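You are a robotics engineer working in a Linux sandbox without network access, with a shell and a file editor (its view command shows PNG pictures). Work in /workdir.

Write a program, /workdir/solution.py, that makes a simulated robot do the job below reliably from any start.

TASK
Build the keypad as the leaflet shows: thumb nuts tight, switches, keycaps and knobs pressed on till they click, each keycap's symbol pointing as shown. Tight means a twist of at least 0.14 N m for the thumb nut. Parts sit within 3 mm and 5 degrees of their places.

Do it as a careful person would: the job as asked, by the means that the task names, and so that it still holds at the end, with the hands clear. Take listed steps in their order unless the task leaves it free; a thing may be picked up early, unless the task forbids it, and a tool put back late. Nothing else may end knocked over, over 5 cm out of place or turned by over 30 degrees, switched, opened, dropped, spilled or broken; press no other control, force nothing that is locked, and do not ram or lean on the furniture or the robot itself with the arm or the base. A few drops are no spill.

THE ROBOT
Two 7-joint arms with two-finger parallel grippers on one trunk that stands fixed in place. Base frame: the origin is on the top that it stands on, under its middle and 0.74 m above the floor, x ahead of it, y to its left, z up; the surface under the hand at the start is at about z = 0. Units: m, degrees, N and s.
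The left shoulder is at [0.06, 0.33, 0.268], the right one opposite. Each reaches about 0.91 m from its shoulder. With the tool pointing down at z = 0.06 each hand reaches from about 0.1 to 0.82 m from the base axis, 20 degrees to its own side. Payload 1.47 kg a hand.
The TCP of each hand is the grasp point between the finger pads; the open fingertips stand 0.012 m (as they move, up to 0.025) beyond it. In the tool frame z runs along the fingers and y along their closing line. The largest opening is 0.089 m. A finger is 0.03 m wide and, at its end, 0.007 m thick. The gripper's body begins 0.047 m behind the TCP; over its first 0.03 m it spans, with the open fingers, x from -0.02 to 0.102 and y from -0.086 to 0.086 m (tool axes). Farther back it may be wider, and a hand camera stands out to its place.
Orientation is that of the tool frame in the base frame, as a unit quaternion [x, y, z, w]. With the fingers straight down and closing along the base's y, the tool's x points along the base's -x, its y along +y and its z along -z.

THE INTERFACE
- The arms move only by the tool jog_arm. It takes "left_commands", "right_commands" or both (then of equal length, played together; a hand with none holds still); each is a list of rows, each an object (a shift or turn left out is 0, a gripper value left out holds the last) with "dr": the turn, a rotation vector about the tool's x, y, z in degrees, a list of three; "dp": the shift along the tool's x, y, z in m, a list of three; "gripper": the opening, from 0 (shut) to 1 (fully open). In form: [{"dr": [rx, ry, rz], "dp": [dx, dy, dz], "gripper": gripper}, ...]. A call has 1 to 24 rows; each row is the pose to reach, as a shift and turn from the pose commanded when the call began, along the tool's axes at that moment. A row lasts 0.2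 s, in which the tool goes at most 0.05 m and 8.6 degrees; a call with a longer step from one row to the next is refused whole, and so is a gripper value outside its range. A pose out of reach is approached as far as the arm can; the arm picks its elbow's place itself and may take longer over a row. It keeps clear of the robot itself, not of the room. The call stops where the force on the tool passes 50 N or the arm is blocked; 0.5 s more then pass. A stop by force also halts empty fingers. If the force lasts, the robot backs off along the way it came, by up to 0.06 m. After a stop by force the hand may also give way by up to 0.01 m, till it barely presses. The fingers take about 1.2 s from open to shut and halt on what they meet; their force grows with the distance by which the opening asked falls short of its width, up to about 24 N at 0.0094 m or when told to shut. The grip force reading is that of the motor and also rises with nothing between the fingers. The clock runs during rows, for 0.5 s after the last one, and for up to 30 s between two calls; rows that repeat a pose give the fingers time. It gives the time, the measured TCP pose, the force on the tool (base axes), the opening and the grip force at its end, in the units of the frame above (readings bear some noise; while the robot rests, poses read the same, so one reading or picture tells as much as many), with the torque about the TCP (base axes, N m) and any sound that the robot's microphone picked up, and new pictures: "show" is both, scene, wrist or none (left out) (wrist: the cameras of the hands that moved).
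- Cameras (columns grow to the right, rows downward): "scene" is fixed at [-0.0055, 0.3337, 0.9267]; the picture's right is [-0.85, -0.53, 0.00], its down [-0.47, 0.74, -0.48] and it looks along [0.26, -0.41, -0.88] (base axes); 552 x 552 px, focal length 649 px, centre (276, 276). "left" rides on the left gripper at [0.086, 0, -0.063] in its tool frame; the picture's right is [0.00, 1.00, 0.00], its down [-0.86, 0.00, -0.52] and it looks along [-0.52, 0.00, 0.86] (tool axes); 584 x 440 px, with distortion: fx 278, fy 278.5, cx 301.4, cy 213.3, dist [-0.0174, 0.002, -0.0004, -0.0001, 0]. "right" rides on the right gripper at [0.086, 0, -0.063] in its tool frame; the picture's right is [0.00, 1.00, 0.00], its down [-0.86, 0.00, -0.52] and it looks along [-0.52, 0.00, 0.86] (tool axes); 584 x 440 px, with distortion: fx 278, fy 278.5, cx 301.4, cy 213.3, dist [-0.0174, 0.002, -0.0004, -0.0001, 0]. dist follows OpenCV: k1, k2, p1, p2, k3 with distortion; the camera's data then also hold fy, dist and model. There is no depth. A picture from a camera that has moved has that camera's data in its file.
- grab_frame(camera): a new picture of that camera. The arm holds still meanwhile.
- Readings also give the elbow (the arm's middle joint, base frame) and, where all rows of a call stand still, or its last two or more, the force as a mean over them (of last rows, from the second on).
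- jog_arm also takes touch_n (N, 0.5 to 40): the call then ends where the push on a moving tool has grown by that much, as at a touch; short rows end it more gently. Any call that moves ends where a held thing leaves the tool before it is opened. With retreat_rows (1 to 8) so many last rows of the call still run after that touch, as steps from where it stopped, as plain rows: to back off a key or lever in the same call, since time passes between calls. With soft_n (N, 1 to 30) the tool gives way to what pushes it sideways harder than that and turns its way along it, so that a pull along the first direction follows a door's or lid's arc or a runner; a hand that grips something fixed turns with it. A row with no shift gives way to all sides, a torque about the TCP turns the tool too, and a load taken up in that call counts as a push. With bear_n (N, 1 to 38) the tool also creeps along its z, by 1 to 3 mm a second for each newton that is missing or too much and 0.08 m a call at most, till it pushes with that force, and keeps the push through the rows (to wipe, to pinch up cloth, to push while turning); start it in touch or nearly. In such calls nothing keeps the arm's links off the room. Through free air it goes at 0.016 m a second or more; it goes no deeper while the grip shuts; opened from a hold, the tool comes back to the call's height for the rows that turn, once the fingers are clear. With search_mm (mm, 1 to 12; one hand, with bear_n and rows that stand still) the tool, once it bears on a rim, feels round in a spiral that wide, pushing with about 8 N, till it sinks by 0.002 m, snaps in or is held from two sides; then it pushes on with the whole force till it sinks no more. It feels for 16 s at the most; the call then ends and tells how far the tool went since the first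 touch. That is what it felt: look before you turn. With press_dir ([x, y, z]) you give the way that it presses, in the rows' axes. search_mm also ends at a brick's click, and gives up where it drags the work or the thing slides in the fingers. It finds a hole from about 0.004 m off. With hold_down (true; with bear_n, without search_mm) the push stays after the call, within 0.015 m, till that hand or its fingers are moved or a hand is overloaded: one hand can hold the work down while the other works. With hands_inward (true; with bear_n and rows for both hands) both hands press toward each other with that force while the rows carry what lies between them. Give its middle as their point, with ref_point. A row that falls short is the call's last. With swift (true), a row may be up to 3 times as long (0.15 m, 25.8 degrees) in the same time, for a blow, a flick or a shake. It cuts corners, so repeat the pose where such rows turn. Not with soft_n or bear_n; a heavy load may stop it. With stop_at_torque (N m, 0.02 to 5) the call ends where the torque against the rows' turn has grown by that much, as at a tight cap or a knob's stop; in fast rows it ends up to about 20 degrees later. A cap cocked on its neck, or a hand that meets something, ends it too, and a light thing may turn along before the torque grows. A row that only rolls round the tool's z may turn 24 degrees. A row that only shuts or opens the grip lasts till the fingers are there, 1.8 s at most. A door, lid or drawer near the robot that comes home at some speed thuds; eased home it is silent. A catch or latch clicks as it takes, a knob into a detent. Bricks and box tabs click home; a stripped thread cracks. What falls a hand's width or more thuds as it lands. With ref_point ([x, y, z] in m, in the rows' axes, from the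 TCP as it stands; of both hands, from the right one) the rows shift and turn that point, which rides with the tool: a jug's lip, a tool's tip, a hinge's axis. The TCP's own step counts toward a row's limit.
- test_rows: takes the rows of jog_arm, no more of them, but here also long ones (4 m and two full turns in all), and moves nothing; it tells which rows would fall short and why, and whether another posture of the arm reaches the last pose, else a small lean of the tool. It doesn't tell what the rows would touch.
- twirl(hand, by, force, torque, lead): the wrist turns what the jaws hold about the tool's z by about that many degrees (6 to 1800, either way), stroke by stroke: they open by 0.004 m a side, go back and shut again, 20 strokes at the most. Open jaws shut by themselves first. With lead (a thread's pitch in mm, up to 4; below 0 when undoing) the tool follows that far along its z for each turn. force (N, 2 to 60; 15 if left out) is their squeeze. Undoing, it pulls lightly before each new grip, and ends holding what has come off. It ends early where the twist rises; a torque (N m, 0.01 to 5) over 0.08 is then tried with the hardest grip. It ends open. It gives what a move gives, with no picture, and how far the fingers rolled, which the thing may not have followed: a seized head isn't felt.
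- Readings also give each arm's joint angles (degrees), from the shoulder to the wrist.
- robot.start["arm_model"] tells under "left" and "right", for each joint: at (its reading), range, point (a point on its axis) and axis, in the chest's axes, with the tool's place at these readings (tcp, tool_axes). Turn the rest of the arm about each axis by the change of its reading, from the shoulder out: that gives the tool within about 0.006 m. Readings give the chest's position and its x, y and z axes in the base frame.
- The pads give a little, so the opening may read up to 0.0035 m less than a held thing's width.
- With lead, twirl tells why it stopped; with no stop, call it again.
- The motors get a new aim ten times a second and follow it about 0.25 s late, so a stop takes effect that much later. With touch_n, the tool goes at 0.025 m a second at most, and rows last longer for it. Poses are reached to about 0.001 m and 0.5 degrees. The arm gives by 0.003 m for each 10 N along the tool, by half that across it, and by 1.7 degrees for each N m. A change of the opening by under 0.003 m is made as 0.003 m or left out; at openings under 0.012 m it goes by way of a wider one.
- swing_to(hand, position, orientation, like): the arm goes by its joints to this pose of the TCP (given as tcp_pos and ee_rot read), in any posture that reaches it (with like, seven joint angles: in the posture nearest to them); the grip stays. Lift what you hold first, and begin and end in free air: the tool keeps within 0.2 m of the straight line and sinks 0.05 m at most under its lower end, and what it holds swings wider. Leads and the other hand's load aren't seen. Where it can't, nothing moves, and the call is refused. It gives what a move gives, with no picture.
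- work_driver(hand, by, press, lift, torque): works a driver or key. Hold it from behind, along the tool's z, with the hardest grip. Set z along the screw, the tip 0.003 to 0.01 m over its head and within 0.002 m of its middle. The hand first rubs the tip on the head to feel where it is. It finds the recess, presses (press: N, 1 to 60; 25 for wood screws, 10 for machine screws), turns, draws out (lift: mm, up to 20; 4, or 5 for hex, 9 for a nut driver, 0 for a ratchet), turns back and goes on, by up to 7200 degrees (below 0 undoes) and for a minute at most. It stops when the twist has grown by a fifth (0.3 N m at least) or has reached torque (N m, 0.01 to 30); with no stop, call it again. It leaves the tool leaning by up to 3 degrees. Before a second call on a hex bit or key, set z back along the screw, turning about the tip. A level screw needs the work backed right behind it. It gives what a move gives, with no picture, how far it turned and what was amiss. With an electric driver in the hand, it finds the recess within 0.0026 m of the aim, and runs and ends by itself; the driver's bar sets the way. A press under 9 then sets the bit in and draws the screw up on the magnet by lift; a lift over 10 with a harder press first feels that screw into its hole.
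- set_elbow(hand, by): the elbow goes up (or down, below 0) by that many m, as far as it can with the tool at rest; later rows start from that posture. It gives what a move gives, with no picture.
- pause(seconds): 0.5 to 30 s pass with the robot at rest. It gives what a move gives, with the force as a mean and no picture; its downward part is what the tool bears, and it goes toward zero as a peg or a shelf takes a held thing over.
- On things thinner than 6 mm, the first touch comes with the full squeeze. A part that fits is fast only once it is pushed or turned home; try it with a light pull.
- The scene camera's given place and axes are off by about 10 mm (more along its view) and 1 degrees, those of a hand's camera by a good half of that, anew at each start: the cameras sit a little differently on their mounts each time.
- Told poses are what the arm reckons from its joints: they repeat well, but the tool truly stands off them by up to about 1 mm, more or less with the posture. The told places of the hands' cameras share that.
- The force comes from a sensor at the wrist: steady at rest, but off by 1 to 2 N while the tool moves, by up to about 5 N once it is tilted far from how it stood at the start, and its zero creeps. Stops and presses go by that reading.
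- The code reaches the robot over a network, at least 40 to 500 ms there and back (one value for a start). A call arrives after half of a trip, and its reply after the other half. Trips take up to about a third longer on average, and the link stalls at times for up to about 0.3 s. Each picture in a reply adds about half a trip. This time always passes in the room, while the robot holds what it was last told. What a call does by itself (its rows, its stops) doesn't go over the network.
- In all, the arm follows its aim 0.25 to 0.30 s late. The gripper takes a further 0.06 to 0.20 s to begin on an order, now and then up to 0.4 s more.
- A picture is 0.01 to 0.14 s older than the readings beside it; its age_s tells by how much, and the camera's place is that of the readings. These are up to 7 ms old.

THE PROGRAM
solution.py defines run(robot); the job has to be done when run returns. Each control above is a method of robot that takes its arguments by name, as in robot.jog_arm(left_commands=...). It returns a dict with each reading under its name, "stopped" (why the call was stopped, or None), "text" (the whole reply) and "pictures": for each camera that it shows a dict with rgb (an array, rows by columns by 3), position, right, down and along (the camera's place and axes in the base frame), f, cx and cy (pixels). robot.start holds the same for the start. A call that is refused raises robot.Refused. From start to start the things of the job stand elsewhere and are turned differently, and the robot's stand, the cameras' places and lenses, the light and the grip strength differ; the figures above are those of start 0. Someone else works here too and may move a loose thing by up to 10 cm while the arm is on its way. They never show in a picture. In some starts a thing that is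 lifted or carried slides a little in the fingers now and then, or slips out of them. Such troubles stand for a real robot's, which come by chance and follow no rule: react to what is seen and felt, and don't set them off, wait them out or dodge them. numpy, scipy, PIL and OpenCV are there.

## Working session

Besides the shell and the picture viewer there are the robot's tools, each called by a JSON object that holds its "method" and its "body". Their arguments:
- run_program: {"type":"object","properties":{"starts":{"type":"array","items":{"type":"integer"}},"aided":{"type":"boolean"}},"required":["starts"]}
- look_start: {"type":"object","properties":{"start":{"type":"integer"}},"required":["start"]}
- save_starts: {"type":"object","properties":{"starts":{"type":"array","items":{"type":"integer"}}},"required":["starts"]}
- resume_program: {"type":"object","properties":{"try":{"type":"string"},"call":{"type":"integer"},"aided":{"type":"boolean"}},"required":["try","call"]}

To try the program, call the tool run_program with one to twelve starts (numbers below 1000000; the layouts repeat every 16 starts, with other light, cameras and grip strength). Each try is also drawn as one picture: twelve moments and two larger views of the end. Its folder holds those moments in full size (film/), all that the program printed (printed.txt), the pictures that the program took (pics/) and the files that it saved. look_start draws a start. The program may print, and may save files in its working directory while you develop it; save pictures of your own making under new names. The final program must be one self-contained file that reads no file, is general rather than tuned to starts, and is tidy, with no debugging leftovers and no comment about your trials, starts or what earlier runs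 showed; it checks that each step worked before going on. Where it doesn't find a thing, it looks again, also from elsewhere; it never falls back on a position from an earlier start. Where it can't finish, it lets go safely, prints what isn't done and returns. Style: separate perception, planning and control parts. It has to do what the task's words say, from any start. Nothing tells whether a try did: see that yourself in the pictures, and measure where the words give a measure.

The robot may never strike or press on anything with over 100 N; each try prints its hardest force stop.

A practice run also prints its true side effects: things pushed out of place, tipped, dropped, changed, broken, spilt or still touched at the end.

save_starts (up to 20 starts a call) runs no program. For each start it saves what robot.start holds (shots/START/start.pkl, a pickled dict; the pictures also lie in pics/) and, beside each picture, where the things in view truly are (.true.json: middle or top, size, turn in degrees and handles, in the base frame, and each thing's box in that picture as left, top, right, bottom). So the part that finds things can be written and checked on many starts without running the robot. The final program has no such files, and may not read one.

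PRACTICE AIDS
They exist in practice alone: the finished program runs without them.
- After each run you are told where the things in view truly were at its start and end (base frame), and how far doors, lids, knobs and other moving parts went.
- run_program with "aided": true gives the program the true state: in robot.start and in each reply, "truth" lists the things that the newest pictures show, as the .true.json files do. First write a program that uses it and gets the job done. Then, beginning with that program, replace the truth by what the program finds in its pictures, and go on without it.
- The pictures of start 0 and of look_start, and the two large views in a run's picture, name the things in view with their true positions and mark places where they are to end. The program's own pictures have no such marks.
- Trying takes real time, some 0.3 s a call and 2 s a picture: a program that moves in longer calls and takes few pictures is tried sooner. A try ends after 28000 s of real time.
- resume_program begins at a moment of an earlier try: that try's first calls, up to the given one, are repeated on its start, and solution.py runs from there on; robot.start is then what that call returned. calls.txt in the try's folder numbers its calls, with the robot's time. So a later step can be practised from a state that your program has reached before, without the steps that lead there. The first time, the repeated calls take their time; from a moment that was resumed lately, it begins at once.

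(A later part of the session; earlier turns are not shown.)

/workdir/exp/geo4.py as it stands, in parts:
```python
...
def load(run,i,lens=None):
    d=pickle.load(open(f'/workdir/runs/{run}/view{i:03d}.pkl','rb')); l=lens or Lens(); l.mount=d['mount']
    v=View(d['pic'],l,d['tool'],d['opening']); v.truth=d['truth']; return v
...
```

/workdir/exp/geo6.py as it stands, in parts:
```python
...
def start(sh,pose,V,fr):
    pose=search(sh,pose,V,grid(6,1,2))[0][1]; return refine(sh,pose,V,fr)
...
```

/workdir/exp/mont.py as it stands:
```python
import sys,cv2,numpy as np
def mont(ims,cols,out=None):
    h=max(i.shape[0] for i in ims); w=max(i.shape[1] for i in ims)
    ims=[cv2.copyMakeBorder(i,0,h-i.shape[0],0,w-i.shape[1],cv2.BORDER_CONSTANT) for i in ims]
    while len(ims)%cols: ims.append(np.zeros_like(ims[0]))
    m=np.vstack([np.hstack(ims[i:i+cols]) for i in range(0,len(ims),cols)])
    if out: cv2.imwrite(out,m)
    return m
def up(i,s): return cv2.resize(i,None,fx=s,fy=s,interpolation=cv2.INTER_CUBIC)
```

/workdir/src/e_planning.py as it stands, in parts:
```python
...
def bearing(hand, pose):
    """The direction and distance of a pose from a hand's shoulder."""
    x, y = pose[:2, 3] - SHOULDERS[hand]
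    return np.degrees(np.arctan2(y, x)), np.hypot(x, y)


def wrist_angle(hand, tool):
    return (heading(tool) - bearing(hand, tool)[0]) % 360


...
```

{"method": "run_program", "body": {"starts": [10,1], "aided": true}}

```text
start 10: the program ran to its end; ended at 291 s after 562 calls; force stops 0; side effects: pad plate is still touched; picture: runs/021_start10/film.png
truly, at the start (base frame, m): keypad case middle [0.304, -0.13, 0.017], turned -89.0 degrees; brass weight middle [0.341, 0.097, 0.005], turned 5.0 degrees; circuit board middle [0.161, 0.061, 0.01], turned -126.0 degrees; switch plate middle [0.435, -0.205, 0.016], turned -90.0 degrees; thumb nut middle [0.219, -0.315, 0.007], turned -77.0 degrees; thumb nut middle [0.197, -0.084, 0.007], turned -128.0 degrees; key switch middle [0.306, -0.304, 0.008], turned -48.0 degrees; key switch middle [0.374, -0.072, 0.008], turned -44.0 degrees; key switch middle [0.264, 0.062, 0.008], turned -88.0 degrees; key switch middle [0.29, 0.018, 0.008], turned -114.0 degrees; key switch middle [0.104, 0.198, 0.008], turned 161.0 degrees; key switch middle [0.267, 0.152, 0.008], turned 1.0 degrees; red keycap middle [0.433, -0.404, 0.006], turned 35.0 degrees; green keycap middle [0.145, -0.195, 0.006], turned 129.0 degrees; yellow keycap middle [0.358, -0.34, 0.006], turned -61.0 degrees; white keycap middle [0.199, -0.406, 0.006], turned 21.0 degrees
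truly, at the end (base frame, m): keypad case middle [0.307, -0.123, 0.017], turned -91.0 degrees; circuit board middle [0.308, -0.122, 0.03], turned -91.0 degrees; switch plate middle [0.436, -0.205, 0.111], turned -90.0 degrees; thumb nut middle [0.219, -0.315, 0.007], turned -77.0 degrees; thumb nut middle [0.197, -0.084, 0.007], turned -128.0 degrees; key switch middle [0.306, -0.304, 0.008], turned -48.0 degrees; key switch middle [0.374, -0.072, 0.008], turned -44.0 degrees; key switch middle [0.264, 0.062, 0.008], turned -88.0 degrees; key switch middle [0.29, 0.018, 0.008], turned -114.0 degrees; key switch middle [0.104, 0.198, 0.008], turned 161.0 degrees; key switch middle [0.267, 0.152, 0.008], turned 1.0 degrees; red keycap middle [0.433, -0.404, 0.006], turned 35.0 degrees; green keycap middle [0.145, -0.195, 0.006], turned 129.0 degrees; yellow keycap middle [0.358, -0.34, 0.006], turned -61.0 degrees; white keycap middle [0.199, -0.406, 0.006], turned 21.0 degrees; blue keycap middle [0.107, -0.061, 0.006], turned 154.0 degrees
Trying again, as the weight isn't in its place.
Trying again, as the board isn't in its place.
Trying again, as a place is out of the arm's reach.
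Trying again, as a place is out of the arm's reach.
Trying again, as a place is out of the arm's reach.
Trying again, as a place is out of the arm's reach.
Trying again, as a place is out of the arm's reach.
Trying again, as a place is out of the arm's reach.
Trying again, as a place is out of the arm's reach.
Trying again, as a place is out of the arm's reach.
Trying again, as a place is out of the arm's reach.
The hands aren't clear, as a place is out of the arm's reach.
Not done: the board, the plate, a look at what the large parts hid, a thumb nut, a thumb nut, tightening the thumb nuts, a switch, a switch, a switch, a switch, a switch, a switch, a red keycap, a green keycap, a yellow keycap, a white keycap, a blue keycap, a purple keycap, a knob, a knob

start 1: the program ran to its end; ended at 851 s after 852 calls; force stops 0; side effects: none; picture: runs/021_start1/film.png
truly, at the start (base frame, m): keypad case middle [0.349, -0.055, 0.017], turned -90.0 degrees; brass weight middle [0.136, 0.133, 0.005], turned 129.0 degrees; circuit board middle [0.35, 0.186, 0.01], turned 32.0 degrees; switch plate middle [0.452, -0.149, 0.016], turned -91.0 degrees; thumb nut middle [0.171, -0.182, 0.007], turned -31.0 degrees; thumb nut middle [0.115, -0.184, 0.007], turned 94.0 degrees; key switch middle [0.209, -0.004, 0.008], turned 88.0 degrees; key switch middle [0.085, -0.001, 0.008], turned 20.0 degrees; key switch middle [0.089, 0.206, 0.008], turned 60.0 degrees; key switch middle [0.122, -0.139, 0.008], turned -74.0 degrees; key switch middle [0.162, 0.023, 0.008], turned 57.0 degrees; key switch middle [0.206, 0.093, 0.008], turned -30.0 degrees; red keycap middle [0.074, -0.185, 0.006], turned 25.0 degrees; green keycap middle [0.236, 0.054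, 0.006], turned 71.0 degrees; yellow keycap middle [0.354, -0.345, 0.006], turned 15.0 degrees; white keycap middle [0.205, -0.055, 0.006], turned 165.0 degrees
truly, at the end (base frame, m): keypad case middle [0.349, -0.055, 0.017], turned -90.0 degrees; brass weight middle [0.349, -0.055, 0.015], turned 90.0 degrees; circuit board middle [0.468, 0.29, 0.01], turned 30.0 degrees; switch plate middle [0.452, -0.149, 0.016], turned -91.0 degrees; thumb nut middle [0.171, -0.182, 0.007], turned -31.0 degrees; thumb nut middle [0.115, -0.184, 0.007], turned 94.0 degrees; key switch middle [0.209, -0.004, 0.008], turned 88.0 degrees; key switch middle [0.085, -0.001, 0.008], turned 20.0 degrees; key switch middle [0.089, 0.206, 0.008], turned 60.0 degrees; key switch middle [0.122, -0.139, 0.008], turned -74.0 degrees; key switch middle [0.162, 0.023, 0.008], turned 57.0 degrees; key switch middle [0.206, 0.093, 0.008], turned -30.0 degrees; red keycap middle [0.074, -0.185, 0.006], turned 25.0 degrees; green keycap middle [0.236, 0.054, 0.006], turned 71.0 degrees; yellow keycap middle [0.354, -0.345, 0.006], turned 15.0 degrees; white keycap middle [0.205, -0.055, 0.006], turned 165.0 degrees
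Trying again, as the fingers didn't close on the board.
Trying again, as a place is out of the arm's reach.
Trying again, as a place is out of the arm's reach.
Trying again, as a place is out of the arm's reach.
Trying again, as a place is out of the arm's reach.
Trying again, as a place is out of the arm's reach.
Trying again, as a place is out of the arm's reach.
Trying again, as a place is out of the arm's reach.
Trying again, as a place is out of the arm's reach.
Trying again, as a place is out of the arm's reach.
Not done: the board, the plate, a look at what the large parts hid, a thumb nut, a thumb nut, tightening the thumb nuts, a switch, a switch, a switch, a switch, a switch, a switch, a red keycap, a green keycap, a yellow keycap, a white keycap, a blue keycap, a purple keycap, a knob, a knob
```

```bash
cd /workdir; head -70 runs/021_start10/log.txt | cut -c1-260; tail -3 runs/021_start10/log.txt | cut -c1-200
```

```text
[0 0s v-1] STEP 0 place_case None call 0
[1 0s v-1]   short right hand would fall short: row 19, 20, 21, 22, 23 (row 19: the arm would meet the robot's body; short by 0.001 m and 59.0 degrees; another posture of the arm reaches th
[2 0s v-1]   short right hand would fall short: row 19, 20, 21, 22, 23 (row 19: the arm would meet the robot's body; short by 0.001 m and 59.0 degrees; another posture of the arm reaches th
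[3 0s v-1]   short right hand would fall short: row 12, 13, 14, 15, 16, 17, 18, 19, 20, 21, 22, 23 (row 12: the arm would meet the robot's body; short by 0.0 m and 130.0 degrees; another po
[4 0s v-1]   short right hand would fall short: row 19, 20, 21, 22, 23 (row 19: the arm would meet the robot's body; short by 0.001 m and 59.0 degrees; another posture of the arm reaches th
[4 0s v-1] SETBACK a place is out of the arm's reach
[6 7s v-1]    swing r {} z 300.0 F [-0.3, -0.3, 0.3] w 88.7  []
[45 45s v11]   short right hand would fall short: row 5, 6, 7, 8, 9, 10, 11 (row 5: joint 5, 7 at its end (1 is at the shoulder); short by 0.009 m and 9.0 degrees; another posture of the arm 
[46 45s v11]   short right hand would fall short: row 5, 6, 7, 8, 9, 10, 11 (row 5: joint 5, 7 at its end (1 is at the shoulder); short by 0.009 m and 9.0 degrees; another posture of the arm 
[47 45s v11]   short right hand would fall short: row 7, 8, 9, 10, 11, 12, 13, 14, 15, 16, 17 (row 7: joint 5, 7 at its end (1 is at the shoulder); short by 0.005 m and 8.0 degrees; another p
[48 45s v11]   short right hand would fall short: row 5, 6, 7, 8, 9, 10, 11 (row 5: joint 5, 7 at its end (1 is at the shoulder); short by 0.009 m and 9.0 degrees; another posture of the arm 
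[49 45s v11]   short right hand would fall short: row 3, 4, 5, 6, 7, 8, 9, 10, 11, 12 (row 3: joint 5, 7 at its end (1 is at the shoulder); short by 0.007 m and 5.0 degrees; another posture o
[50 45s v11]   short right hand would fall short: row 3, 4, 5, 6, 7, 8, 9, 10, 11, 12 (row 3: joint 5, 7 at its end (1 is at the shoulder); short by 0.007 m and 5.0 degrees; another posture o
[51 45s v11]   short right hand would fall short: row 6, 7, 8, 9, 10, 11, 12, 13, 14, 15, 16, 17, 18, 19 (row 6: joint 1, 5, 7 at its end (1 is at the shoulder); short by 0.007 m and 8.0 degr
[52 45s v11]   short right hand would fall short: row 3, 4, 5, 6, 7, 8, 9, 10, 11, 12 (row 3: joint 5, 7 at its end (1 is at the shoulder); short by 0.007 m and 5.0 degrees; another posture o
[53 45s v11]   short right hand would fall short: row 4, 5, 6, 7, 8, 9, 10, 11, 12, 13 (row 4: joint 5, 7 at its end (1 is at the shoulder); short by 0.008 m and 7.0 degrees; another posture 
[54 45s v11]   short right hand would fall short: row 4, 5, 6, 7, 8, 9, 10, 11, 12, 13 (row 4: joint 5, 7 at its end (1 is at the shoulder); short by 0.008 m and 7.0 degrees; another posture 
[55 45s v11]   short right hand would fall short: row 6, 7, 8, 9, 10, 11, 12, 13, 14, 15, 16, 17 (row 6: joint 5, 7 at its end (1 is at the shoulder); short by 0.001 m and 6.0 degrees; anothe
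[56 45s v11]   short right hand would fall short: row 4, 5, 6, 7, 8, 9, 10, 11, 12, 13 (row 4: joint 5, 7 at its end (1 is at the shoulder); short by 0.008 m and 7.0 degrees; another posture 
[57 45s v11]   short right hand would fall short: row 4, 5, 6, 7, 8, 9, 10, 11, 12, 13, 14, 15, 16, 17, 18, 19, 20, 21, 22 (row 4: joint 5, 7 at its end (1 is at the shoulder); short by 0.004
[58 45s v11]   short right hand would fall short: row 4, 5, 6, 7, 8, 9, 10, 11, 12, 13, 14, 15, 16, 17, 18, 19, 20, 21, 22 (row 4: joint 5, 7 at its end (1 is at the shoulder); short by 0.004
[59 45s v11]   short right hand would fall short: row 6, 7, 8, 9, 10, 11, 12, 13, 14, 15, 16, 17, 18, 19, 20, 21, 22, 23, 24 (row 6: joint 5, 7 at its end (1 is at the shoulder); short by 0.0
[60 45s v11]   short right hand would fall short: row 4, 5, 6, 7, 8, 9, 10, 11, 12, 13, 14, 15, 16, 17, 18, 19, 20, 21, 22 (row 4: joint 5, 7 at its end (1 is at the shoulder); short by 0.004
[60 45s v11] SURVEY 1 cpu 22 views 12 case [ 303.31 -129.6     0.03  -89.24] missing {} odd [('plate', array([ 434.76, -205.31,   13.62,   -0.  ,   -0.  ,  -89.94]))]
[60 45s v11] STEP 1 lay_in ('weight', 0, 0) call 60
[61 45s v11]   short right hand would fall short: row 7, 8, 9, 10, 11, 12, 13, 14, 15, 16, 17, 18 (row 7: joint 1 at its end (1 is at the shoulder); short by 0.035 m and 12.0 degrees; another
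[62 45s v11]   short right hand would fall short: row 3, 4, 5, 6, 7, 8, 9, 10, 11, 12, 13, 14, 15, 16, 17, 18, 19, 20, 21, 22, 23, 24 (row 3: joint 1, 5, 7 at its end (1 is at the shoulder); 
[63 45s v11]   short right hand would fall short: row 3, 4, 5, 6, 7, 8, 9, 10, 11, 12, 13, 14, 15, 16, 17, 18, 19, 20 (row 3: joint 1, 5, 7 at its end (1 is at the shoulder); short by 0.013 m
[64 45s v11]   short right hand would fall short: row 4, 5, 6, 7, 8, 9, 10, 11, 12, 13, 14, 15, 16, 17, 18, 19, 20, 21, 22, 23, 24 (row 4: joint 1 at its end (1 is at the shoulder); short by 
[67 72s v11] CHOOSE weight [340.74  96.94   0.06   4.63] left fit cost 0.9 head -175 wrist 224 tilt 0 open 40 spin 0 J [-34.1, -36.4, -1.1, 137.3, -0.5, 79.4, -94.8]
[71 78s v12]   closer weight True sup 0.92 d [-0.21 -0.22 -0.03 -0.   -0.    0.2 ] z 0.0 col 1.00 true d[0.45 0.29 1.07] yaw 5.0 tilt 0
[74 79s v13]   closer weight True sup 0.92 d [-0.06  0.01  0.4  -0.   -0.   -0.04] z 0.4 col 1.00 true d[0.51 0.29 0.68] yaw 5.0 tilt 0
[75 82s v13]    jog_a l {'touch_n': 4} z 29.6 F [-0.2, 0.1, 0.2] w 39.7  []
[77 83s v14]   inhand weight rest sup 0.84 d(tool) [-1.37  0.25  1.86] [ 0.5  -1.25  0.69] true d[ 1.75 -0.06  2.54] yaw 4.0 tilt 0
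[82 88s v15]   inhand weight air sup 0.81 d(tool) [ 0.67 -0.54 -0.79] [0.2  0.4  0.01] true d[-0.4  -0.74  1.96] yaw -88.0 tilt 1
[82 88s v15]   track True sup 0.82 d [-0.05  0.14 -0.03 -0.16] z 0.0
[83 91s v15]    jog_a l {'touch_n': 3} z 48.7 F [-0.4, 0.0, -1.2] w 26.0 part [ 0.72  0.64 18.43 -0.02 -0.2  -0.16] ['stopped in row 6 (left hand): touch']
[84 101s v15]    jog_a l {'bear_n': 9, 'search_mm': 3} z 45.0 F [-1.5, 2.6, 7.0] w 26.0 part [-3.27  8.59 14.73  0.55 -0.45 -0.65] ['the left tool went since the first touch: [0.0075, 0.0043, -0.0031]']
[87 104s v16]   inspect weight none
[87 104s v16] SETBACK the weight isn't in its place
[127 144s v28]   short right hand would fall short: row 3, 4, 5, 6, 7, 8, 9, 10, 11 (row 3: joint 5, 7 at its end (1 is at the shoulder); short by 0.008 m and 9.0 degrees; another posture of th
[128 144s v28]   short right hand would fall short: row 3, 4, 5, 6, 7, 8, 9, 10, 11 (row 3: joint 5, 7 at its end (1 is at the shoulder); short by 0.008 m and 9.0 degrees; another posture of th
[129 144s v28]   short right hand would fall short: row 5, 6, 7, 8, 9, 10, 11, 12, 13, 14, 15, 16, 17 (row 5: joint 5, 7 at its end (1 is at the shoulder); short by 0.005 m and 8.0 degrees; ano
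[130 144s v28]   short right hand would fall short: row 3, 4, 5, 6, 7, 8, 9, 10, 11 (row 3: joint 5, 7 at its end (1 is at the shoulder); short by 0.008 m and 9.0 degrees; another posture of th
[131 144s v28]   short right hand would fall short: row 2, 3, 4, 5, 6, 7, 8, 9, 10, 11, 12 (row 2: joint 5, 7 at its end (1 is at the shoulder); short by 0.009 m and 7.0 degrees; another postur
[132 144s v28]   short right hand would fall short: row 2, 3, 4, 5, 6, 7, 8, 9, 10, 11, 12 (row 2: joint 5, 7 at its end (1 is at the shoulder); short by 0.009 m and 7.0 degrees; another postur
[133 144s v28]   short right hand would fall short: row 4, 5, 6, 7, 8, 9, 10, 11, 12, 13, 14, 15, 16, 17, 18, 19 (row 4: joint 5, 7 at its end (1 is at the shoulder); short by 0.004 m and 4.0 d
[134 144s v28]   short right hand would fall short: row 2, 3, 4, 5, 6, 7, 8, 9, 10, 11, 12 (row 2: joint 5, 7 at its end (1 is at the shoulder); short by 0.009 m and 7.0 degrees; another postur
[135 144s v28]   short right hand would fall short: row 2, 3, 4, 5, 6, 7, 8, 9, 10, 11, 12, 13 (row 2: joint 5, 7 at its end (1 is at the shoulder); short by 0.005 m and 4.0 degrees; another po
[136 144s v28]   short right hand would fall short: row 2, 3, 4, 5, 6, 7, 8, 9, 10, 11, 12, 13 (row 2: joint 5, 7 at its end (1 is at the shoulder); short by 0.005 m and 4.0 degrees; another po
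[137 144s v28]   short right hand would fall short: row 4, 5, 6, 7, 8, 9, 10, 11, 12, 13, 14, 15, 16, 17 (row 4: joint 5, 7 at its end (1 is at the shoulder); short by 0.0 m and 3.0 degrees; an
[138 144s v28]   short right hand would fall short: row 2, 3, 4, 5, 6, 7, 8, 9, 10, 11, 12, 13 (row 2: joint 5, 7 at its end (1 is at the shoulder); short by 0.005 m and 4.0 degrees; another po
[139 144s v28]   short right hand would fall short: row 2, 3, 4, 5, 6, 7, 8, 9, 10, 11, 12, 13, 14, 15, 16, 17, 18, 19, 20, 21, 22 (row 2: joint 5, 7 at its end (1 is at the shoulder); short by
[140 144s v28]   short right hand would fall short: row 2, 3, 4, 5, 6, 7, 8, 9, 10, 11, 12, 13, 14, 15, 16, 17, 18, 19, 20, 21, 22 (row 2: joint 5, 7 at its end (1 is at the shoulder); short by
[141 144s v28]   short right hand would fall short: row 4, 5, 6, 7, 8, 9, 10, 11, 12, 13, 14, 15, 16, 17, 18, 19, 20, 21, 22, 23, 24 (row 4: joint 5, 7 at its end (1 is at the shoulder); short 
[142 144s v28]   short right hand would fall short: row 2, 3, 4, 5, 6, 7, 8, 9, 10, 11, 12, 13, 14, 15, 16, 17, 18, 19, 20, 21, 22 (row 2: joint 5, 7 at its end (1 is at the shoulder); short by
[142 144s v28]   inspect weight [-0.14 -0.12  1.52  4.53 -0.17 -0.1 ] sup 0.84 col 1.00 true d[ 0.27 -0.38  0.03] yaw -89.0 tilt 0
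[142 144s v28] SURVEY 2 cpu 15 views 12 case [ 311.16 -127.76   -0.44  -89.26] missing {'weight': -1, 'nut': 1} odd [('plate', array([ 434.49, -205.  ,   14.6 ,   -0.  ,   -0.  ,  -90.02]))]
[145 162s v29]   inspect weight [-0.24 -0.98  1.7  -0.28  0.09 -0.02] sup 0.88 col 1.00 true d[ 0.8  -0.47 -0.16] yaw -89.0 tilt 0
[145 162s v29] STEP 2 lay_in ('board', 0, 0) call 145
[146 162s v29]   short right hand would fall short: row 2, 3, 4, 5, 6, 7, 8, 9, 10, 11, 12, 13 (row 2: joint 1, 7 at its end (1 is at the shoulder); short by 0.012 m and 2.0 degrees; another po
[149 166s v29] CHOOSE board [ 161.25   61.49   -0.29 -126.16] left fit cost 2.1 head -126 wrist 310 tilt 0 open 52 spin 0 J [-112.4, 89.1, 138.9, 129.9, -52.7, 124.2, -30.1]
[153 173s v30]   closer board True sup 0.94 d [ 0.39  0.04 -0.08  0.    0.   -0.03] z -0.4 col 0.84 true d[-0.05 -0.15  1.27] yaw -126.0 tilt 0
[156 175s v31]   closer board True sup 0.92 d [ 0.21 -0.05  0.26  0.    0.   -0.  ] z -0.1 col 0.84 true d[ 0.11 -0.01  1.01] yaw -126.0 tilt 0
[157 177s v31]    jog_a l {'touch_n': 4} z 31.9 F [-0.2, 0.0, 0.2] w 51.5  []
[159 178s v32]   inhand board rest sup 0.95 d(tool) [-0.07 -0.03  0.01] [-0.21  0.04 -0.03] true d[0.69 0.36 0.97] yaw -126.0 tilt 0
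[163 182s v33]   inhand board air sup 0.94 d(tool) [ 0.02 -0.01  0.01] [ 0.02 -0.01 -0.  ] true d[ 0.03 -0.17  0.13] yaw -89.0 tilt 0
[163 182s v33]   track True sup 0.87 d [ 0.5   0.01  0.24 -0.11] z -0.2
[166 186s v33]    jog_a l {'touch_n': 3} z 65.7 F [-0.4, 0.3, -0.3] w 38.1 part [ 0.13  0.15 33.93 -0.05  0.11  0.06] ['stopped in row 6 (left hand): touch']
[167 196s v33]    jog_a l {'bear_n': 9, 'search_mm': 3} z 51.5 F [-4.9, -6.3, 9.9] w 38.1 part [-5.73 -3.95 18.8   0.18 -1.11 -0.59] ['the left tool went since the first touch: [-0.0051, 0.0064, -0.0004]']
[562 257s v45]   short right hand would fall short: row 6, 7, 8, 9, 10, 11, 12, 13, 14, 15, 16, 17, 18, 19, 20, 21, 22, 23, 24 (row 6: joint 1, 7 at its end (1 is at the shoulder); short by 0.0
[562 257s v45] SETBACK a place is out of the arm's reach
[562 257s v45] END real 337 cpu 63
```

```bash
cd /workdir && head -75 runs/021_start1/log.txt | cut -c1-260; tail -1 runs/021_start1/log.txt
```

```text
[0 0s v-1] STEP 0 place_case None call 0
[1 0s v-1]   short right hand would fall short: row 19, 20, 21, 22, 23 (row 19: the arm would meet the robot's body; short by 0.001 m and 64.0 degrees; another posture of the arm reaches th
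[2 0s v-1]   short right hand would fall short: row 19, 20, 21, 22, 23 (row 19: the arm would meet the robot's body; short by 0.001 m and 64.0 degrees; another posture of the arm reaches th
[3 0s v-1]   short right hand would fall short: row 13, 14, 15, 16, 17, 18, 19, 20, 21, 22, 23 (row 13: the arm would meet the robot's body; short by 0.001 m and 115.0 degrees; another post
[4 0s v-1]   short right hand would fall short: row 19, 20, 21, 22, 23 (row 19: the arm would meet the robot's body; short by 0.001 m and 64.0 degrees; another posture of the arm reaches th
[4 0s v-1] SETBACK a place is out of the arm's reach
[6 7s v-1]    swing r {} z 299.8 F [-0.6, 0.2, 0.1] w 88.7  []
[45 46s v11]   short right hand would fall short: row 5, 6, 7, 8, 9, 10, 11 (row 5: joint 5, 7 at its end (1 is at the shoulder); short by 0.009 m and 9.0 degrees; another posture of the arm 
[46 46s v11]   short right hand would fall short: row 5, 6, 7, 8, 9, 10, 11 (row 5: joint 5, 7 at its end (1 is at the shoulder); short by 0.009 m and 9.0 degrees; another posture of the arm 
[47 46s v11]   short right hand would fall short: row 7, 8, 9, 10, 11, 12, 13, 14, 15, 16, 17 (row 7: joint 5, 7 at its end (1 is at the shoulder); short by 0.005 m and 8.0 degrees; another p
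[48 46s v11]   short right hand would fall short: row 5, 6, 7, 8, 9, 10, 11 (row 5: joint 5, 7 at its end (1 is at the shoulder); short by 0.009 m and 9.0 degrees; another posture of the arm 
[49 46s v11]   short right hand would fall short: row 3, 4, 5, 6, 7, 8, 9, 10, 11, 12 (row 3: joint 5, 7 at its end (1 is at the shoulder); short by 0.007 m and 5.0 degrees; another posture o
[50 46s v11]   short right hand would fall short: row 3, 4, 5, 6, 7, 8, 9, 10, 11, 12 (row 3: joint 5, 7 at its end (1 is at the shoulder); short by 0.007 m and 5.0 degrees; another posture o
[51 46s v11]   short right hand would fall short: row 6, 7, 8, 9, 10, 11, 12, 13, 14, 15, 16, 17, 18, 19 (row 6: joint 5, 7 at its end (1 is at the shoulder); short by 0.007 m and 8.0 degrees
[52 46s v11]   short right hand would fall short: row 3, 4, 5, 6, 7, 8, 9, 10, 11, 12 (row 3: joint 5, 7 at its end (1 is at the shoulder); short by 0.007 m and 5.0 degrees; another posture o
[53 46s v11]   short right hand would fall short: row 4, 5, 6, 7, 8, 9, 10, 11, 12, 13 (row 4: joint 5, 7 at its end (1 is at the shoulder); short by 0.008 m and 7.0 degrees; another posture 
[54 46s v11]   short right hand would fall short: row 4, 5, 6, 7, 8, 9, 10, 11, 12, 13 (row 4: joint 5, 7 at its end (1 is at the shoulder); short by 0.008 m and 7.0 degrees; another posture 
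[55 46s v11]   short right hand would fall short: row 6, 7, 8, 9, 10, 11, 12, 13, 14, 15, 16, 17 (row 6: joint 5, 7 at its end (1 is at the shoulder); short by 0.001 m and 6.0 degrees; anothe
[56 46s v11]   short right hand would fall short: row 4, 5, 6, 7, 8, 9, 10, 11, 12, 13 (row 4: joint 5, 7 at its end (1 is at the shoulder); short by 0.008 m and 7.0 degrees; another posture 
[57 46s v11]   short right hand would fall short: row 4, 5, 6, 7, 8, 9, 10, 11, 12, 13, 14, 15, 16, 17, 18, 19, 20, 21, 22 (row 4: joint 5, 7 at its end (1 is at the shoulder); short by 0.004
[58 46s v11]   short right hand would fall short: row 4, 5, 6, 7, 8, 9, 10, 11, 12, 13, 14, 15, 16, 17, 18, 19, 20, 21, 22 (row 4: joint 5, 7 at its end (1 is at the shoulder); short by 0.004
[59 46s v11]   short right hand would fall short: row 6, 7, 8, 9, 10, 11, 12, 13, 14, 15, 16, 17, 18, 19, 20, 21, 22, 23, 24 (row 6: joint 5, 7 at its end (1 is at the shoulder); short by 0.0
[60 46s v11]   short right hand would fall short: row 4, 5, 6, 7, 8, 9, 10, 11, 12, 13, 14, 15, 16, 17, 18, 19, 20, 21, 22 (row 4: joint 5, 7 at its end (1 is at the shoulder); short by 0.004
[60 46s v11] SURVEY 1 cpu 22 views 12 case [348.74 -55.08   0.46 -89.93] missing {'switch': 1} odd [('plate', array([ 451.34, -150.06,   14.48,   -0.  ,   -0.  ,  -91.06]))]
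[60 46s v11] STEP 1 lay_in ('weight', 0, 0) call 60
[63 74s v11] CHOOSE weight [136.04 132.83   0.84 128.42] left fit cost 0.7 head 128 wrist 197 tilt 0 open 40 spin 180 J [-27.2, -37.1, -6.1, 137.5, -3.7, 79.4, -91.5]
[67 80s v12]   closer weight True sup 0.83 d [-0.23  0.   -0.13 -0.    0.    0.3 ] z 0.7 col 1.00 true d[-0.19  0.35  0.39] yaw 129.0 tilt 0
[70 82s v13]   closer weight True sup 0.82 d [ 0.24  0.05 -0.21 -0.    0.   -0.01] z 0.5 col 1.00 true d[0.  0.2 0.6] yaw 129.0 tilt 0
[71 85s v13]    jog_a l {'touch_n': 4} z 29.5 F [0.2, -0.3, -0.1] w 40.5  []
[73 86s v14]   inhand weight rest sup 0.65 d(tool) [ 0.38 -0.21 -0.08] [0.77 0.18 0.18] true d[-0.63  0.19  0.52] yaw 129.0 tilt 0
[78 91s v15]   inhand weight air sup 0.82 d(tool) [-0.35  0.36  0.27] [-0.93 -0.75 -0.54] true d[0.5  1.02 0.68] yaw 90.0 tilt 1
[78 91s v15]   track True sup 0.59 d [ 0.13  0.48 -0.54  0.13] z -0.1
[79 93s v15]    jog_a l {'touch_n': 3} z 45.3 F [0.0, -0.3, -1.7] w 26.0 part [  0.18  -0.44  16.1   -0.08  -0.16 179.83] ['stopped in row 7 (left hand): touch']
[82 96s v16]   inspect weight [-1.16 -0.47 -1.1  -0.55  1.33  0.08] sup 0.88 col 1.00 true d[ 0.22 -0.86  2.29] yaw 90.0 tilt 0
[82 96s v16] STEP 2 lay_in ('board', 0, 0) call 82
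[83 96s v16] CHOOSE board [349.77 185.54  -0.25  31.85] left fit cost 0.9 head 32 wrist 52 tilt 0 open 52 spin 0 J [33.5, 12.8, 19.9, 125.0, -5.9, 42.5, -33.1]
[87 100s v17]   closer board True sup 0.90 d [ 0.85 -0.09 -0.68 -0.    0.    0.08] z -0.9 col 0.88 true d[-0.54  0.09  1.83] yaw 32.0 tilt 0
[90 102s v18]   closer board True sup 0.53 d [-0.01  0.01 -0.02 -0.    0.    0.  ] z -0.9 col 0.76 true d[51.47 14.09  1.85] yaw 32.0 tilt 0
[91 104s v18]    jog_a l {'touch_n': 4} z 30.6 F [0.0, -0.1, -0.1] w 51.7  []
[93 108s v18] SETBACK the fingers didn't close on the board
[134 150s v30]   short right hand would fall short: row 3, 4, 5, 6, 7, 8, 9, 10, 11 (row 3: joint 5, 7 at its end (1 is at the shoulder); short by 0.008 m and 9.0 degrees; another posture of th
[135 150s v30]   short right hand would fall short: row 3, 4, 5, 6, 7, 8, 9, 10, 11 (row 3: joint 5, 7 at its end (1 is at the shoulder); short by 0.008 m and 9.0 degrees; another posture of th
[136 150s v30]   short right hand would fall short: row 5, 6, 7, 8, 9, 10, 11, 12, 13, 14, 15, 16, 17 (row 5: joint 5, 7 at its end (1 is at the shoulder); short by 0.005 m and 8.0 degrees; ano
[137 150s v30]   short right hand would fall short: row 3, 4, 5, 6, 7, 8, 9, 10, 11 (row 3: joint 5, 7 at its end (1 is at the shoulder); short by 0.008 m and 9.0 degrees; another posture of th
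[138 150s v30]   short right hand would fall short: row 2, 3, 4, 5, 6, 7, 8, 9, 10, 11, 12 (row 2: joint 5, 7 at its end (1 is at the shoulder); short by 0.009 m and 7.0 degrees; another postur
[139 150s v30]   short right hand would fall short: row 2, 3, 4, 5, 6, 7, 8, 9, 10, 11, 12 (row 2: joint 5, 7 at its end (1 is at the shoulder); short by 0.009 m and 7.0 degrees; another postur
[140 150s v30]   short right hand would fall short: row 4, 5, 6, 7, 8, 9, 10, 11, 12, 13, 14, 15, 16, 17, 18, 19 (row 4: joint 5, 7 at its end (1 is at the shoulder); short by 0.004 m and 4.0 d
[141 150s v30]   short right hand would fall short: row 2, 3, 4, 5, 6, 7, 8, 9, 10, 11, 12 (row 2: joint 5, 7 at its end (1 is at the shoulder); short by 0.009 m and 7.0 degrees; another postur
[142 150s v30]   short right hand would fall short: row 2, 3, 4, 5, 6, 7, 8, 9, 10, 11, 12, 13 (row 2: joint 5, 7 at its end (1 is at the shoulder); short by 0.005 m and 4.0 degrees; another po
[143 150s v30]   short right hand would fall short: row 2, 3, 4, 5, 6, 7, 8, 9, 10, 11, 12, 13 (row 2: joint 5, 7 at its end (1 is at the shoulder); short by 0.005 m and 4.0 degrees; another po
[144 150s v30]   short right hand would fall short: row 4, 5, 6, 7, 8, 9, 10, 11, 12, 13, 14, 15, 16, 17 (row 4: joint 5, 7 at its end (1 is at the shoulder); short by 0.0 m and 3.0 degrees; an
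[145 150s v30]   short right hand would fall short: row 2, 3, 4, 5, 6, 7, 8, 9, 10, 11, 12, 13 (row 2: joint 5, 7 at its end (1 is at the shoulder); short by 0.005 m and 4.0 degrees; another po
[146 150s v30]   short right hand would fall short: row 2, 3, 4, 5, 6, 7, 8, 9, 10, 11, 12, 13, 14, 15, 16, 17, 18, 19, 20, 21, 22 (row 2: joint 5, 7 at its end (1 is at the shoulder); short by
[147 150s v30]   short right hand would fall short: row 2, 3, 4, 5, 6, 7, 8, 9, 10, 11, 12, 13, 14, 15, 16, 17, 18, 19, 20, 21, 22 (row 2: joint 5, 7 at its end (1 is at the shoulder); short by
[148 150s v30]   short right hand would fall short: row 4, 5, 6, 7, 8, 9, 10, 11, 12, 13, 14, 15, 16, 17, 18, 19, 20, 21, 22, 23, 24 (row 4: joint 5, 7 at its end (1 is at the shoulder); short 
[149 150s v30]   short right hand would fall short: row 2, 3, 4, 5, 6, 7, 8, 9, 10, 11, 12, 13, 14, 15, 16, 17, 18, 19, 20, 21, 22 (row 2: joint 5, 7 at its end (1 is at the shoulder); short by
[149 150s v30]   track True sup 0.69 d [ 0.2  -0.37 -0.22 -0.11] z -0.3
[149 150s v30]   inspect board none
[149 150s v30] SURVEY 2 cpu 11 views 12 case [348.86 -55.41  -0.3  -89.91] missing {'switch': 1} odd [('plate', array([ 451.95, -149.82,   13.94,   -0.  ,   -0.  ,  -91.05]))]
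[152 168s v30] CHOOSE board [415.44 203.03  -0.7   32.19] left fit cost 1.3 head 32 wrist 47 tilt 0 open 52 spin 0 J [-37.0, -36.5, 1.2, 137.3, 0.7, 79.3, -96.1]
[156 173s v31]   closer board True sup 0.89 d [ 0.5   0.06 -0.28 -0.    0.   -0.2 ] z -1.0 col 0.88 true d[0.17 0.65 1.88] yaw 32.0 tilt 0
[159 175s v32]   closer board True sup 0.86 d [ 0.06 -0.19  0.28 -0.    0.    0.01] z -0.7 col 0.88 true d[0.01 0.78 1.61] yaw 32.0 tilt 0
[160 177s v32]    jog_a l {'touch_n': 4} z 32.1 F [-0.1, -0.2, -0.3] w 51.7  []
[162 178s v33]   inhand board rest sup 0.91 d(tool) [ 0.16 -0.17 -0.57] [-0.12  0.39 -0.05] true d[0.06 0.62 1.31] yaw 32.0 tilt 0
[164 180s v33]   short left hand would fall short: row 17, 18, 19, 20 (row 17: joint 2, 7 at its end (1 is at the shoulder); short by 0.001 m and 35.0 degrees; another posture of the arm reache
[165 180s v33]   short left hand would fall short: row 17, 18, 19 (row 17: joint 2, 7 at its end (1 is at the shoulder); short by 0.0 m and 41.0 degrees; another posture of the arm reaches the 
[166 180s v33]   short left hand would fall short: row 17, 18, 19 (row 17: joint 2, 7 at its end (1 is at the shoulder); short by 0.001 m and 26.0 degrees; another posture of the arm reaches th
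[167 180s v33]   short left hand would fall short: row 18, 19, 20, 21, 22 (row 18: joint 7 at its end (1 is at the shoulder); short by 0.004 m and 50.0 degrees; another posture of the arm reach
[168 180s v33]   short left hand would fall short: row 18, 19, 20, 21, 22 (row 18: joint 7 at its end (1 is at the shoulder); short by 0.004 m and 49.0 degrees; another posture of the arm reach
[169 180s v33]   short left hand would fall short: row 17, 18, 19, 20 (row 17: joint 7 at its end (1 is at the shoulder); short by 0.001 m and 38.0 degrees; another posture of the arm reaches t
[170 180s v33]   short left hand would fall short: row 18, 19, 20, 21 (row 18: joint 7 at its end (1 is at the shoulder); short by 0.003 m and 39.0 degrees; another posture of the arm reaches t
[171 180s v33]   short left hand would fall short: row 17, 18, 19 (row 17: joint 2, 7 at its end (1 is at the shoulder); short by 0.001 m and 34.0 degrees; another posture of the arm reaches th
[171 180s v33] SETBACK a place is out of the arm's reach
[176 188s v33]    jog_a l {'touch_n': 2} z 31.7 F [-0.1, -0.2, -0.4] w 38.0 part [-297.31   83.84   -0.4     0.13   -0.3   119.61] ['stopped in row 8 (left hand): touch']
[178 190s v33] SET DOWN board [432.19 242.08   0.     0.     0.    29.7 ] 
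[852 851s v153] END real 755 cpu 142
```

```bash
cd /workdir && python3 - <<'EOF'
import pickle,numpy as np,glob
np.set_printoptions(suppress=True,linewidth=200,precision=3)
s=pickle.load(open('shots/1/start.pkl','rb'))
for h in ('left','right'):
    m=s['arm_model'][h]
    print(h,{k:v for k,v in m.items() if k!='joints'})
    for j in m.get('joints',[]): print('  ',j)
print([k for k in s])
EOF
cat > exp/t9.py <<'EOF'
from lib import *
run=sys.argv[1]
for f in sorted(glob.glob(f'/workdir/runs/{run}/view*.pkl'))[int(sys.argv[2]):int(sys.argv[3])]:
    d=pickle.load(open(f,'rb')); print(f[-7:-4],d['hand'][0],np.round(d['tool'][:3,3],2),'az %.0f r %.2f wrist %.0f'%(*bearing(d['hand'],d['tool']),wrist_angle(d['hand'],d['tool'])),d['joints'])
EOF
cd exp; python3 t9.py 021_start10 0 36
```

```text
left {'at': [30.83, 9.24, 9.87, 87.26, -1.54, 83.66, -139.24], 'range': [[-175.0, 175.0], [-116.0, 118.0], [-175.0, 175.0], [-3.0, 181.0], [-175.0, 175.0], [-95.0, 178.0], [-175.0, 175.0]], 'point': [[0.06, 0.33, 0.0], [0.06, 0.33, 0.0], [0.1004, 0.3059, 0.2892], [0.1396, 0.272, 0.2809], [0.4054, 0.0458, 0.3199], [0.4054, 0.0458, 0.3199], [0.4629, -0.0039, 0.2229]], 'axis': [[0.0, 0.0, -1.0], [0.5125, 0.8587, 0.0], [-0.1379, 0.0823, -0.987], [0.6503, 0.7592, -0.0275], [-0.7528, 0.6488, 0.1109], [0.6528, 0.7575, -0.0008], [0.001, 0.0003, 1.0]], 'slides': [False, False, False, False, False, False, False], 'tcp': [0.4627, -0.0039, 0.0731], 'tool_axes': [[-1.0, -0.0002, 0.001], [-0.0002, 1.0, -0.0003], [-0.001, -0.0003, -1.0]]}
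right {'at': [-63.2, -31.17, 44.34, 120.95, 21.37, 82.99, 153.94], 'range': [[-175.0, 175.0], [-116.0, 118.0], [-175.0, 175.0], [-3.0, 181.0], [-175.0, 175.0], [-95.0, 178.0], [-175.0, 175.0]], 'point': [[0.06, -0.33, 0.0], [0.06, -0.33, 0.0], [-0.0084, -0.1947, 0.2507], [0.0389, -0.2068, 0.2702], [0.3646, -0.3345, 0.2998], [0.3646, -0.3345, 0.2998], [0.4329, -0.3679, 0.2028]], 'axis': [[0.0, 0.0, 1.0], [0.8926, 0.4509, 0.0], [-0.2334, 0.4619, 0.8557], [0.3686, 0.8563, -0.3617], [0.8917, -0.4357, -0.1226], [0.439, 0.8985, -0.0002], [-0.0006, 0.0001, -1.0]], 'slides': [False, False, False, False, False, False, False], 'tcp': [0.4328, -0.3678, 0.053], 'tool_axes': [[-1.0, -0.0004, 0.0006], [-0.0004, 1.0, 0.0001], [-0.0006, 0.0001, -1.0]]}
['stopped', 'text', 't', 'left_tcp_pos', 'left_ee_rot', 'left_wrist_force', 'left_torque', 'left_grip_width', 'left_finger_force', 'left_joint angles', 'left_elbow', 'right_tcp_pos', 'right_ee_rot', 'right_wrist_force', 'right_torque', 'right_grip_width', 'right_finger_force', 'right_joint angles', 'right_elbow', 'chest position', 'chest axes', 'pictures', 'arm_model']
000 l [0.3  0.33 0.22] az 0 r 0.24 wrist 100 [-2.2, -48.8, 1.7, 157.0, 1.4, 71.7, -81.3]
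001 l [0.36 0.25 0.22] az -15 r 0.31 wrist 45 [19.7, -31.4, -4.0, 147.1, -2.6, 64.3, -132.5]
002 l [0.36 0.03 0.22] az -45 r 0.42 wrist 45 [35.7, -8.2, 9.0, 127.3, 1.4, 61.0, -136.1]
003 l [0.24 0.14 0.22] az -47 r 0.26 wrist 146 [22.8, -46.2, 20.0, 153.9, 15.1, 71.0, -48.3]
004 l [0.22 0.22 0.24] az -35 r 0.19 wrist 215 [-0.4, -67.9, 23.0, 157.7, 21.3, 88.4, 8.2]
005 l [0.13 0.11 0.24] az -72 r 0.23 wrist 262 [7.1, -75.5, 40.4, 150.9, 39.3, 98.1, 35.4]
006 l [0.33 0.06 0.22] az -45 r 0.38 wrist 245 [-31.1, -43.1, 63.0, 132.1, 39.0, 75.2, 32.0]
007 l [0.33 0.08 0.22] az -43 r 0.37 wrist 308 [-39.3, -57.5, 62.6, 133.5, 48.7, 84.7, 86.1]
008 r [ 0.3  -0.33  0.22] az 0 r 0.24 wrist 260 [41.2, -17.7, -32.8, 133.5, 169.2, -62.1, 115.0]
009 r [ 0.36 -0.25  0.22] az 15 r 0.31 wrist 315 [94.8, -3.1, -77.4, 119.1, 176.4, -62.0, 49.1]
010 r [ 0.36 -0.03  0.22] az 45 r 0.42 wrist 315 [175.5, -47.0, -96.0, 95.7, 132.7, -81.6, 85.5]
011 r [ 0.24 -0.14  0.22] az 47 r 0.26 wrist 214 [111.5, -19.8, -52.3, 130.0, 162.7, -63.1, 168.8]
012 l [0.34 0.1  0.08] az -40 r 0.36 wrist 224 [-31.6, -15.8, 73.3, 148.5, 24.6, 38.7, 26.0]
013 l [0.34 0.1  0.05] az -40 r 0.36 wrist 225 [-56.3, -8.7, 98.4, 150.1, 17.5, 29.9, 31.9]
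014 l [0.34 0.1  0.03] az -40 r 0.37 wrist 224 [-69.9, -13.5, 113.8, 149.5, 27.2, 27.7, 24.4]
015 l [ 0.3  -0.13  0.06] az -62 r 0.52 wrist 154 [7.4, 41.3, 60.1, 114.4, -45.7, 51.1, 3.8]
016 l [ 0.31 -0.13  0.1 ] az -61 r 0.52 wrist 152 [3.9, 36.7, 63.6, 114.3, -40.3, 53.4, -1.2]
017 l [0.3  0.33 0.22] az 0 r 0.24 wrist 112 [-120.3, 70.7, 137.3, 153.8, -39.5, 90.7, -25.4]
018 l [0.36 0.25 0.22] az -15 r 0.31 wrist 57 [-89.0, 67.0, 125.0, 142.6, -48.8, 90.9, -76.8]
019 l [0.36 0.03 0.22] az -45 r 0.42 wrist 57 [-43.7, 49.8, 107.6, 123.3, -47.2, 80.8, -85.3]
020 l [0.24 0.14 0.22] az -47 r 0.26 wrist 159 [-87.3, 54.9, 143.2, 152.5, -30.0, 78.1, 8.3]
021 l [0.22 0.22 0.24] az -35 r 0.19 wrist 227 [-117.5, 65.7, 160.9, 158.4, -17.3, 86.0, 67.8]
022 l [0.13 0.11 0.24] az -72 r 0.23 wrist 274 [-85.9, 53.6, 163.8, 154.6, -13.5, 78.3, 109.2]
023 l [0.33 0.06 0.22] az -45 r 0.38 wrist 257 [-82.9, 24.7, 132.7, 134.6, -19.8, 64.1, 93.7]
024 l [0.33 0.08 0.22] az -43 r 0.37 wrist 320 [-96.3, 24.3, 142.8, 137.2, -16.0, 63.3, 153.5]
025 r [ 0.3  -0.33  0.22] az 0 r 0.24 wrist 248 [75.4, -31.6, -53.5, 135.0, 153.1, -67.8, 149.4]
026 r [ 0.36 -0.25  0.22] az 15 r 0.31 wrist 303 [117.1, -37.3, -75.0, 122.6, 142.4, -73.1, 100.6]
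027 r [ 0.36 -0.03  0.22] az 45 r 0.42 wrist 303 [175.7, -47.0, -96.4, 95.2, 133.0, -81.9, 97.2]
028 r [ 0.24 -0.14  0.22] az 46 r 0.26 wrist 201 [102.1, -16.1, -45.9, 129.8, 166.8, -62.2, 175.7]
029 r [ 0.31 -0.13  0.1 ] az 39 r 0.32 wrist 232 [162.2, -22.2, -111.6, 127.5, 151.8, -47.8, 158.0]
030 l [0.13 0.03 0.09] az -76 r 0.31 wrist 310 [-64.0, 20.0, 137.0, 158.5, -21.9, 38.5, 146.3]
031 l [0.13 0.03 0.05] az -76 r 0.31 wrist 310 [-59.6, 11.7, 132.3, 160.0, -17.8, 29.4, 142.5]
032 l [0.14 0.02 0.03] az -76 r 0.31 wrist 310 [-55.5, 5.6, 129.2, 160.5, -10.8, 23.5, 137.8]
033 l [ 0.36 -0.17  0.08] az -59 r 0.58 wrist 330 [-85.5, -39.6, 137.2, 97.8, 31.9, 55.6, 130.1]
034 l [ 0.31 -0.16  0.1 ] az -63 r 0.55 wrist 333 [-73.5, -34.5, 129.6, 106.3, 32.6, 54.8, 131.7]
035 l [0.22 0.22 0.24] az -34 r 0.19 wrist 202 [-90.1, 77.7, 147.0, 155.9, -32.4, 97.9, 64.8]
```

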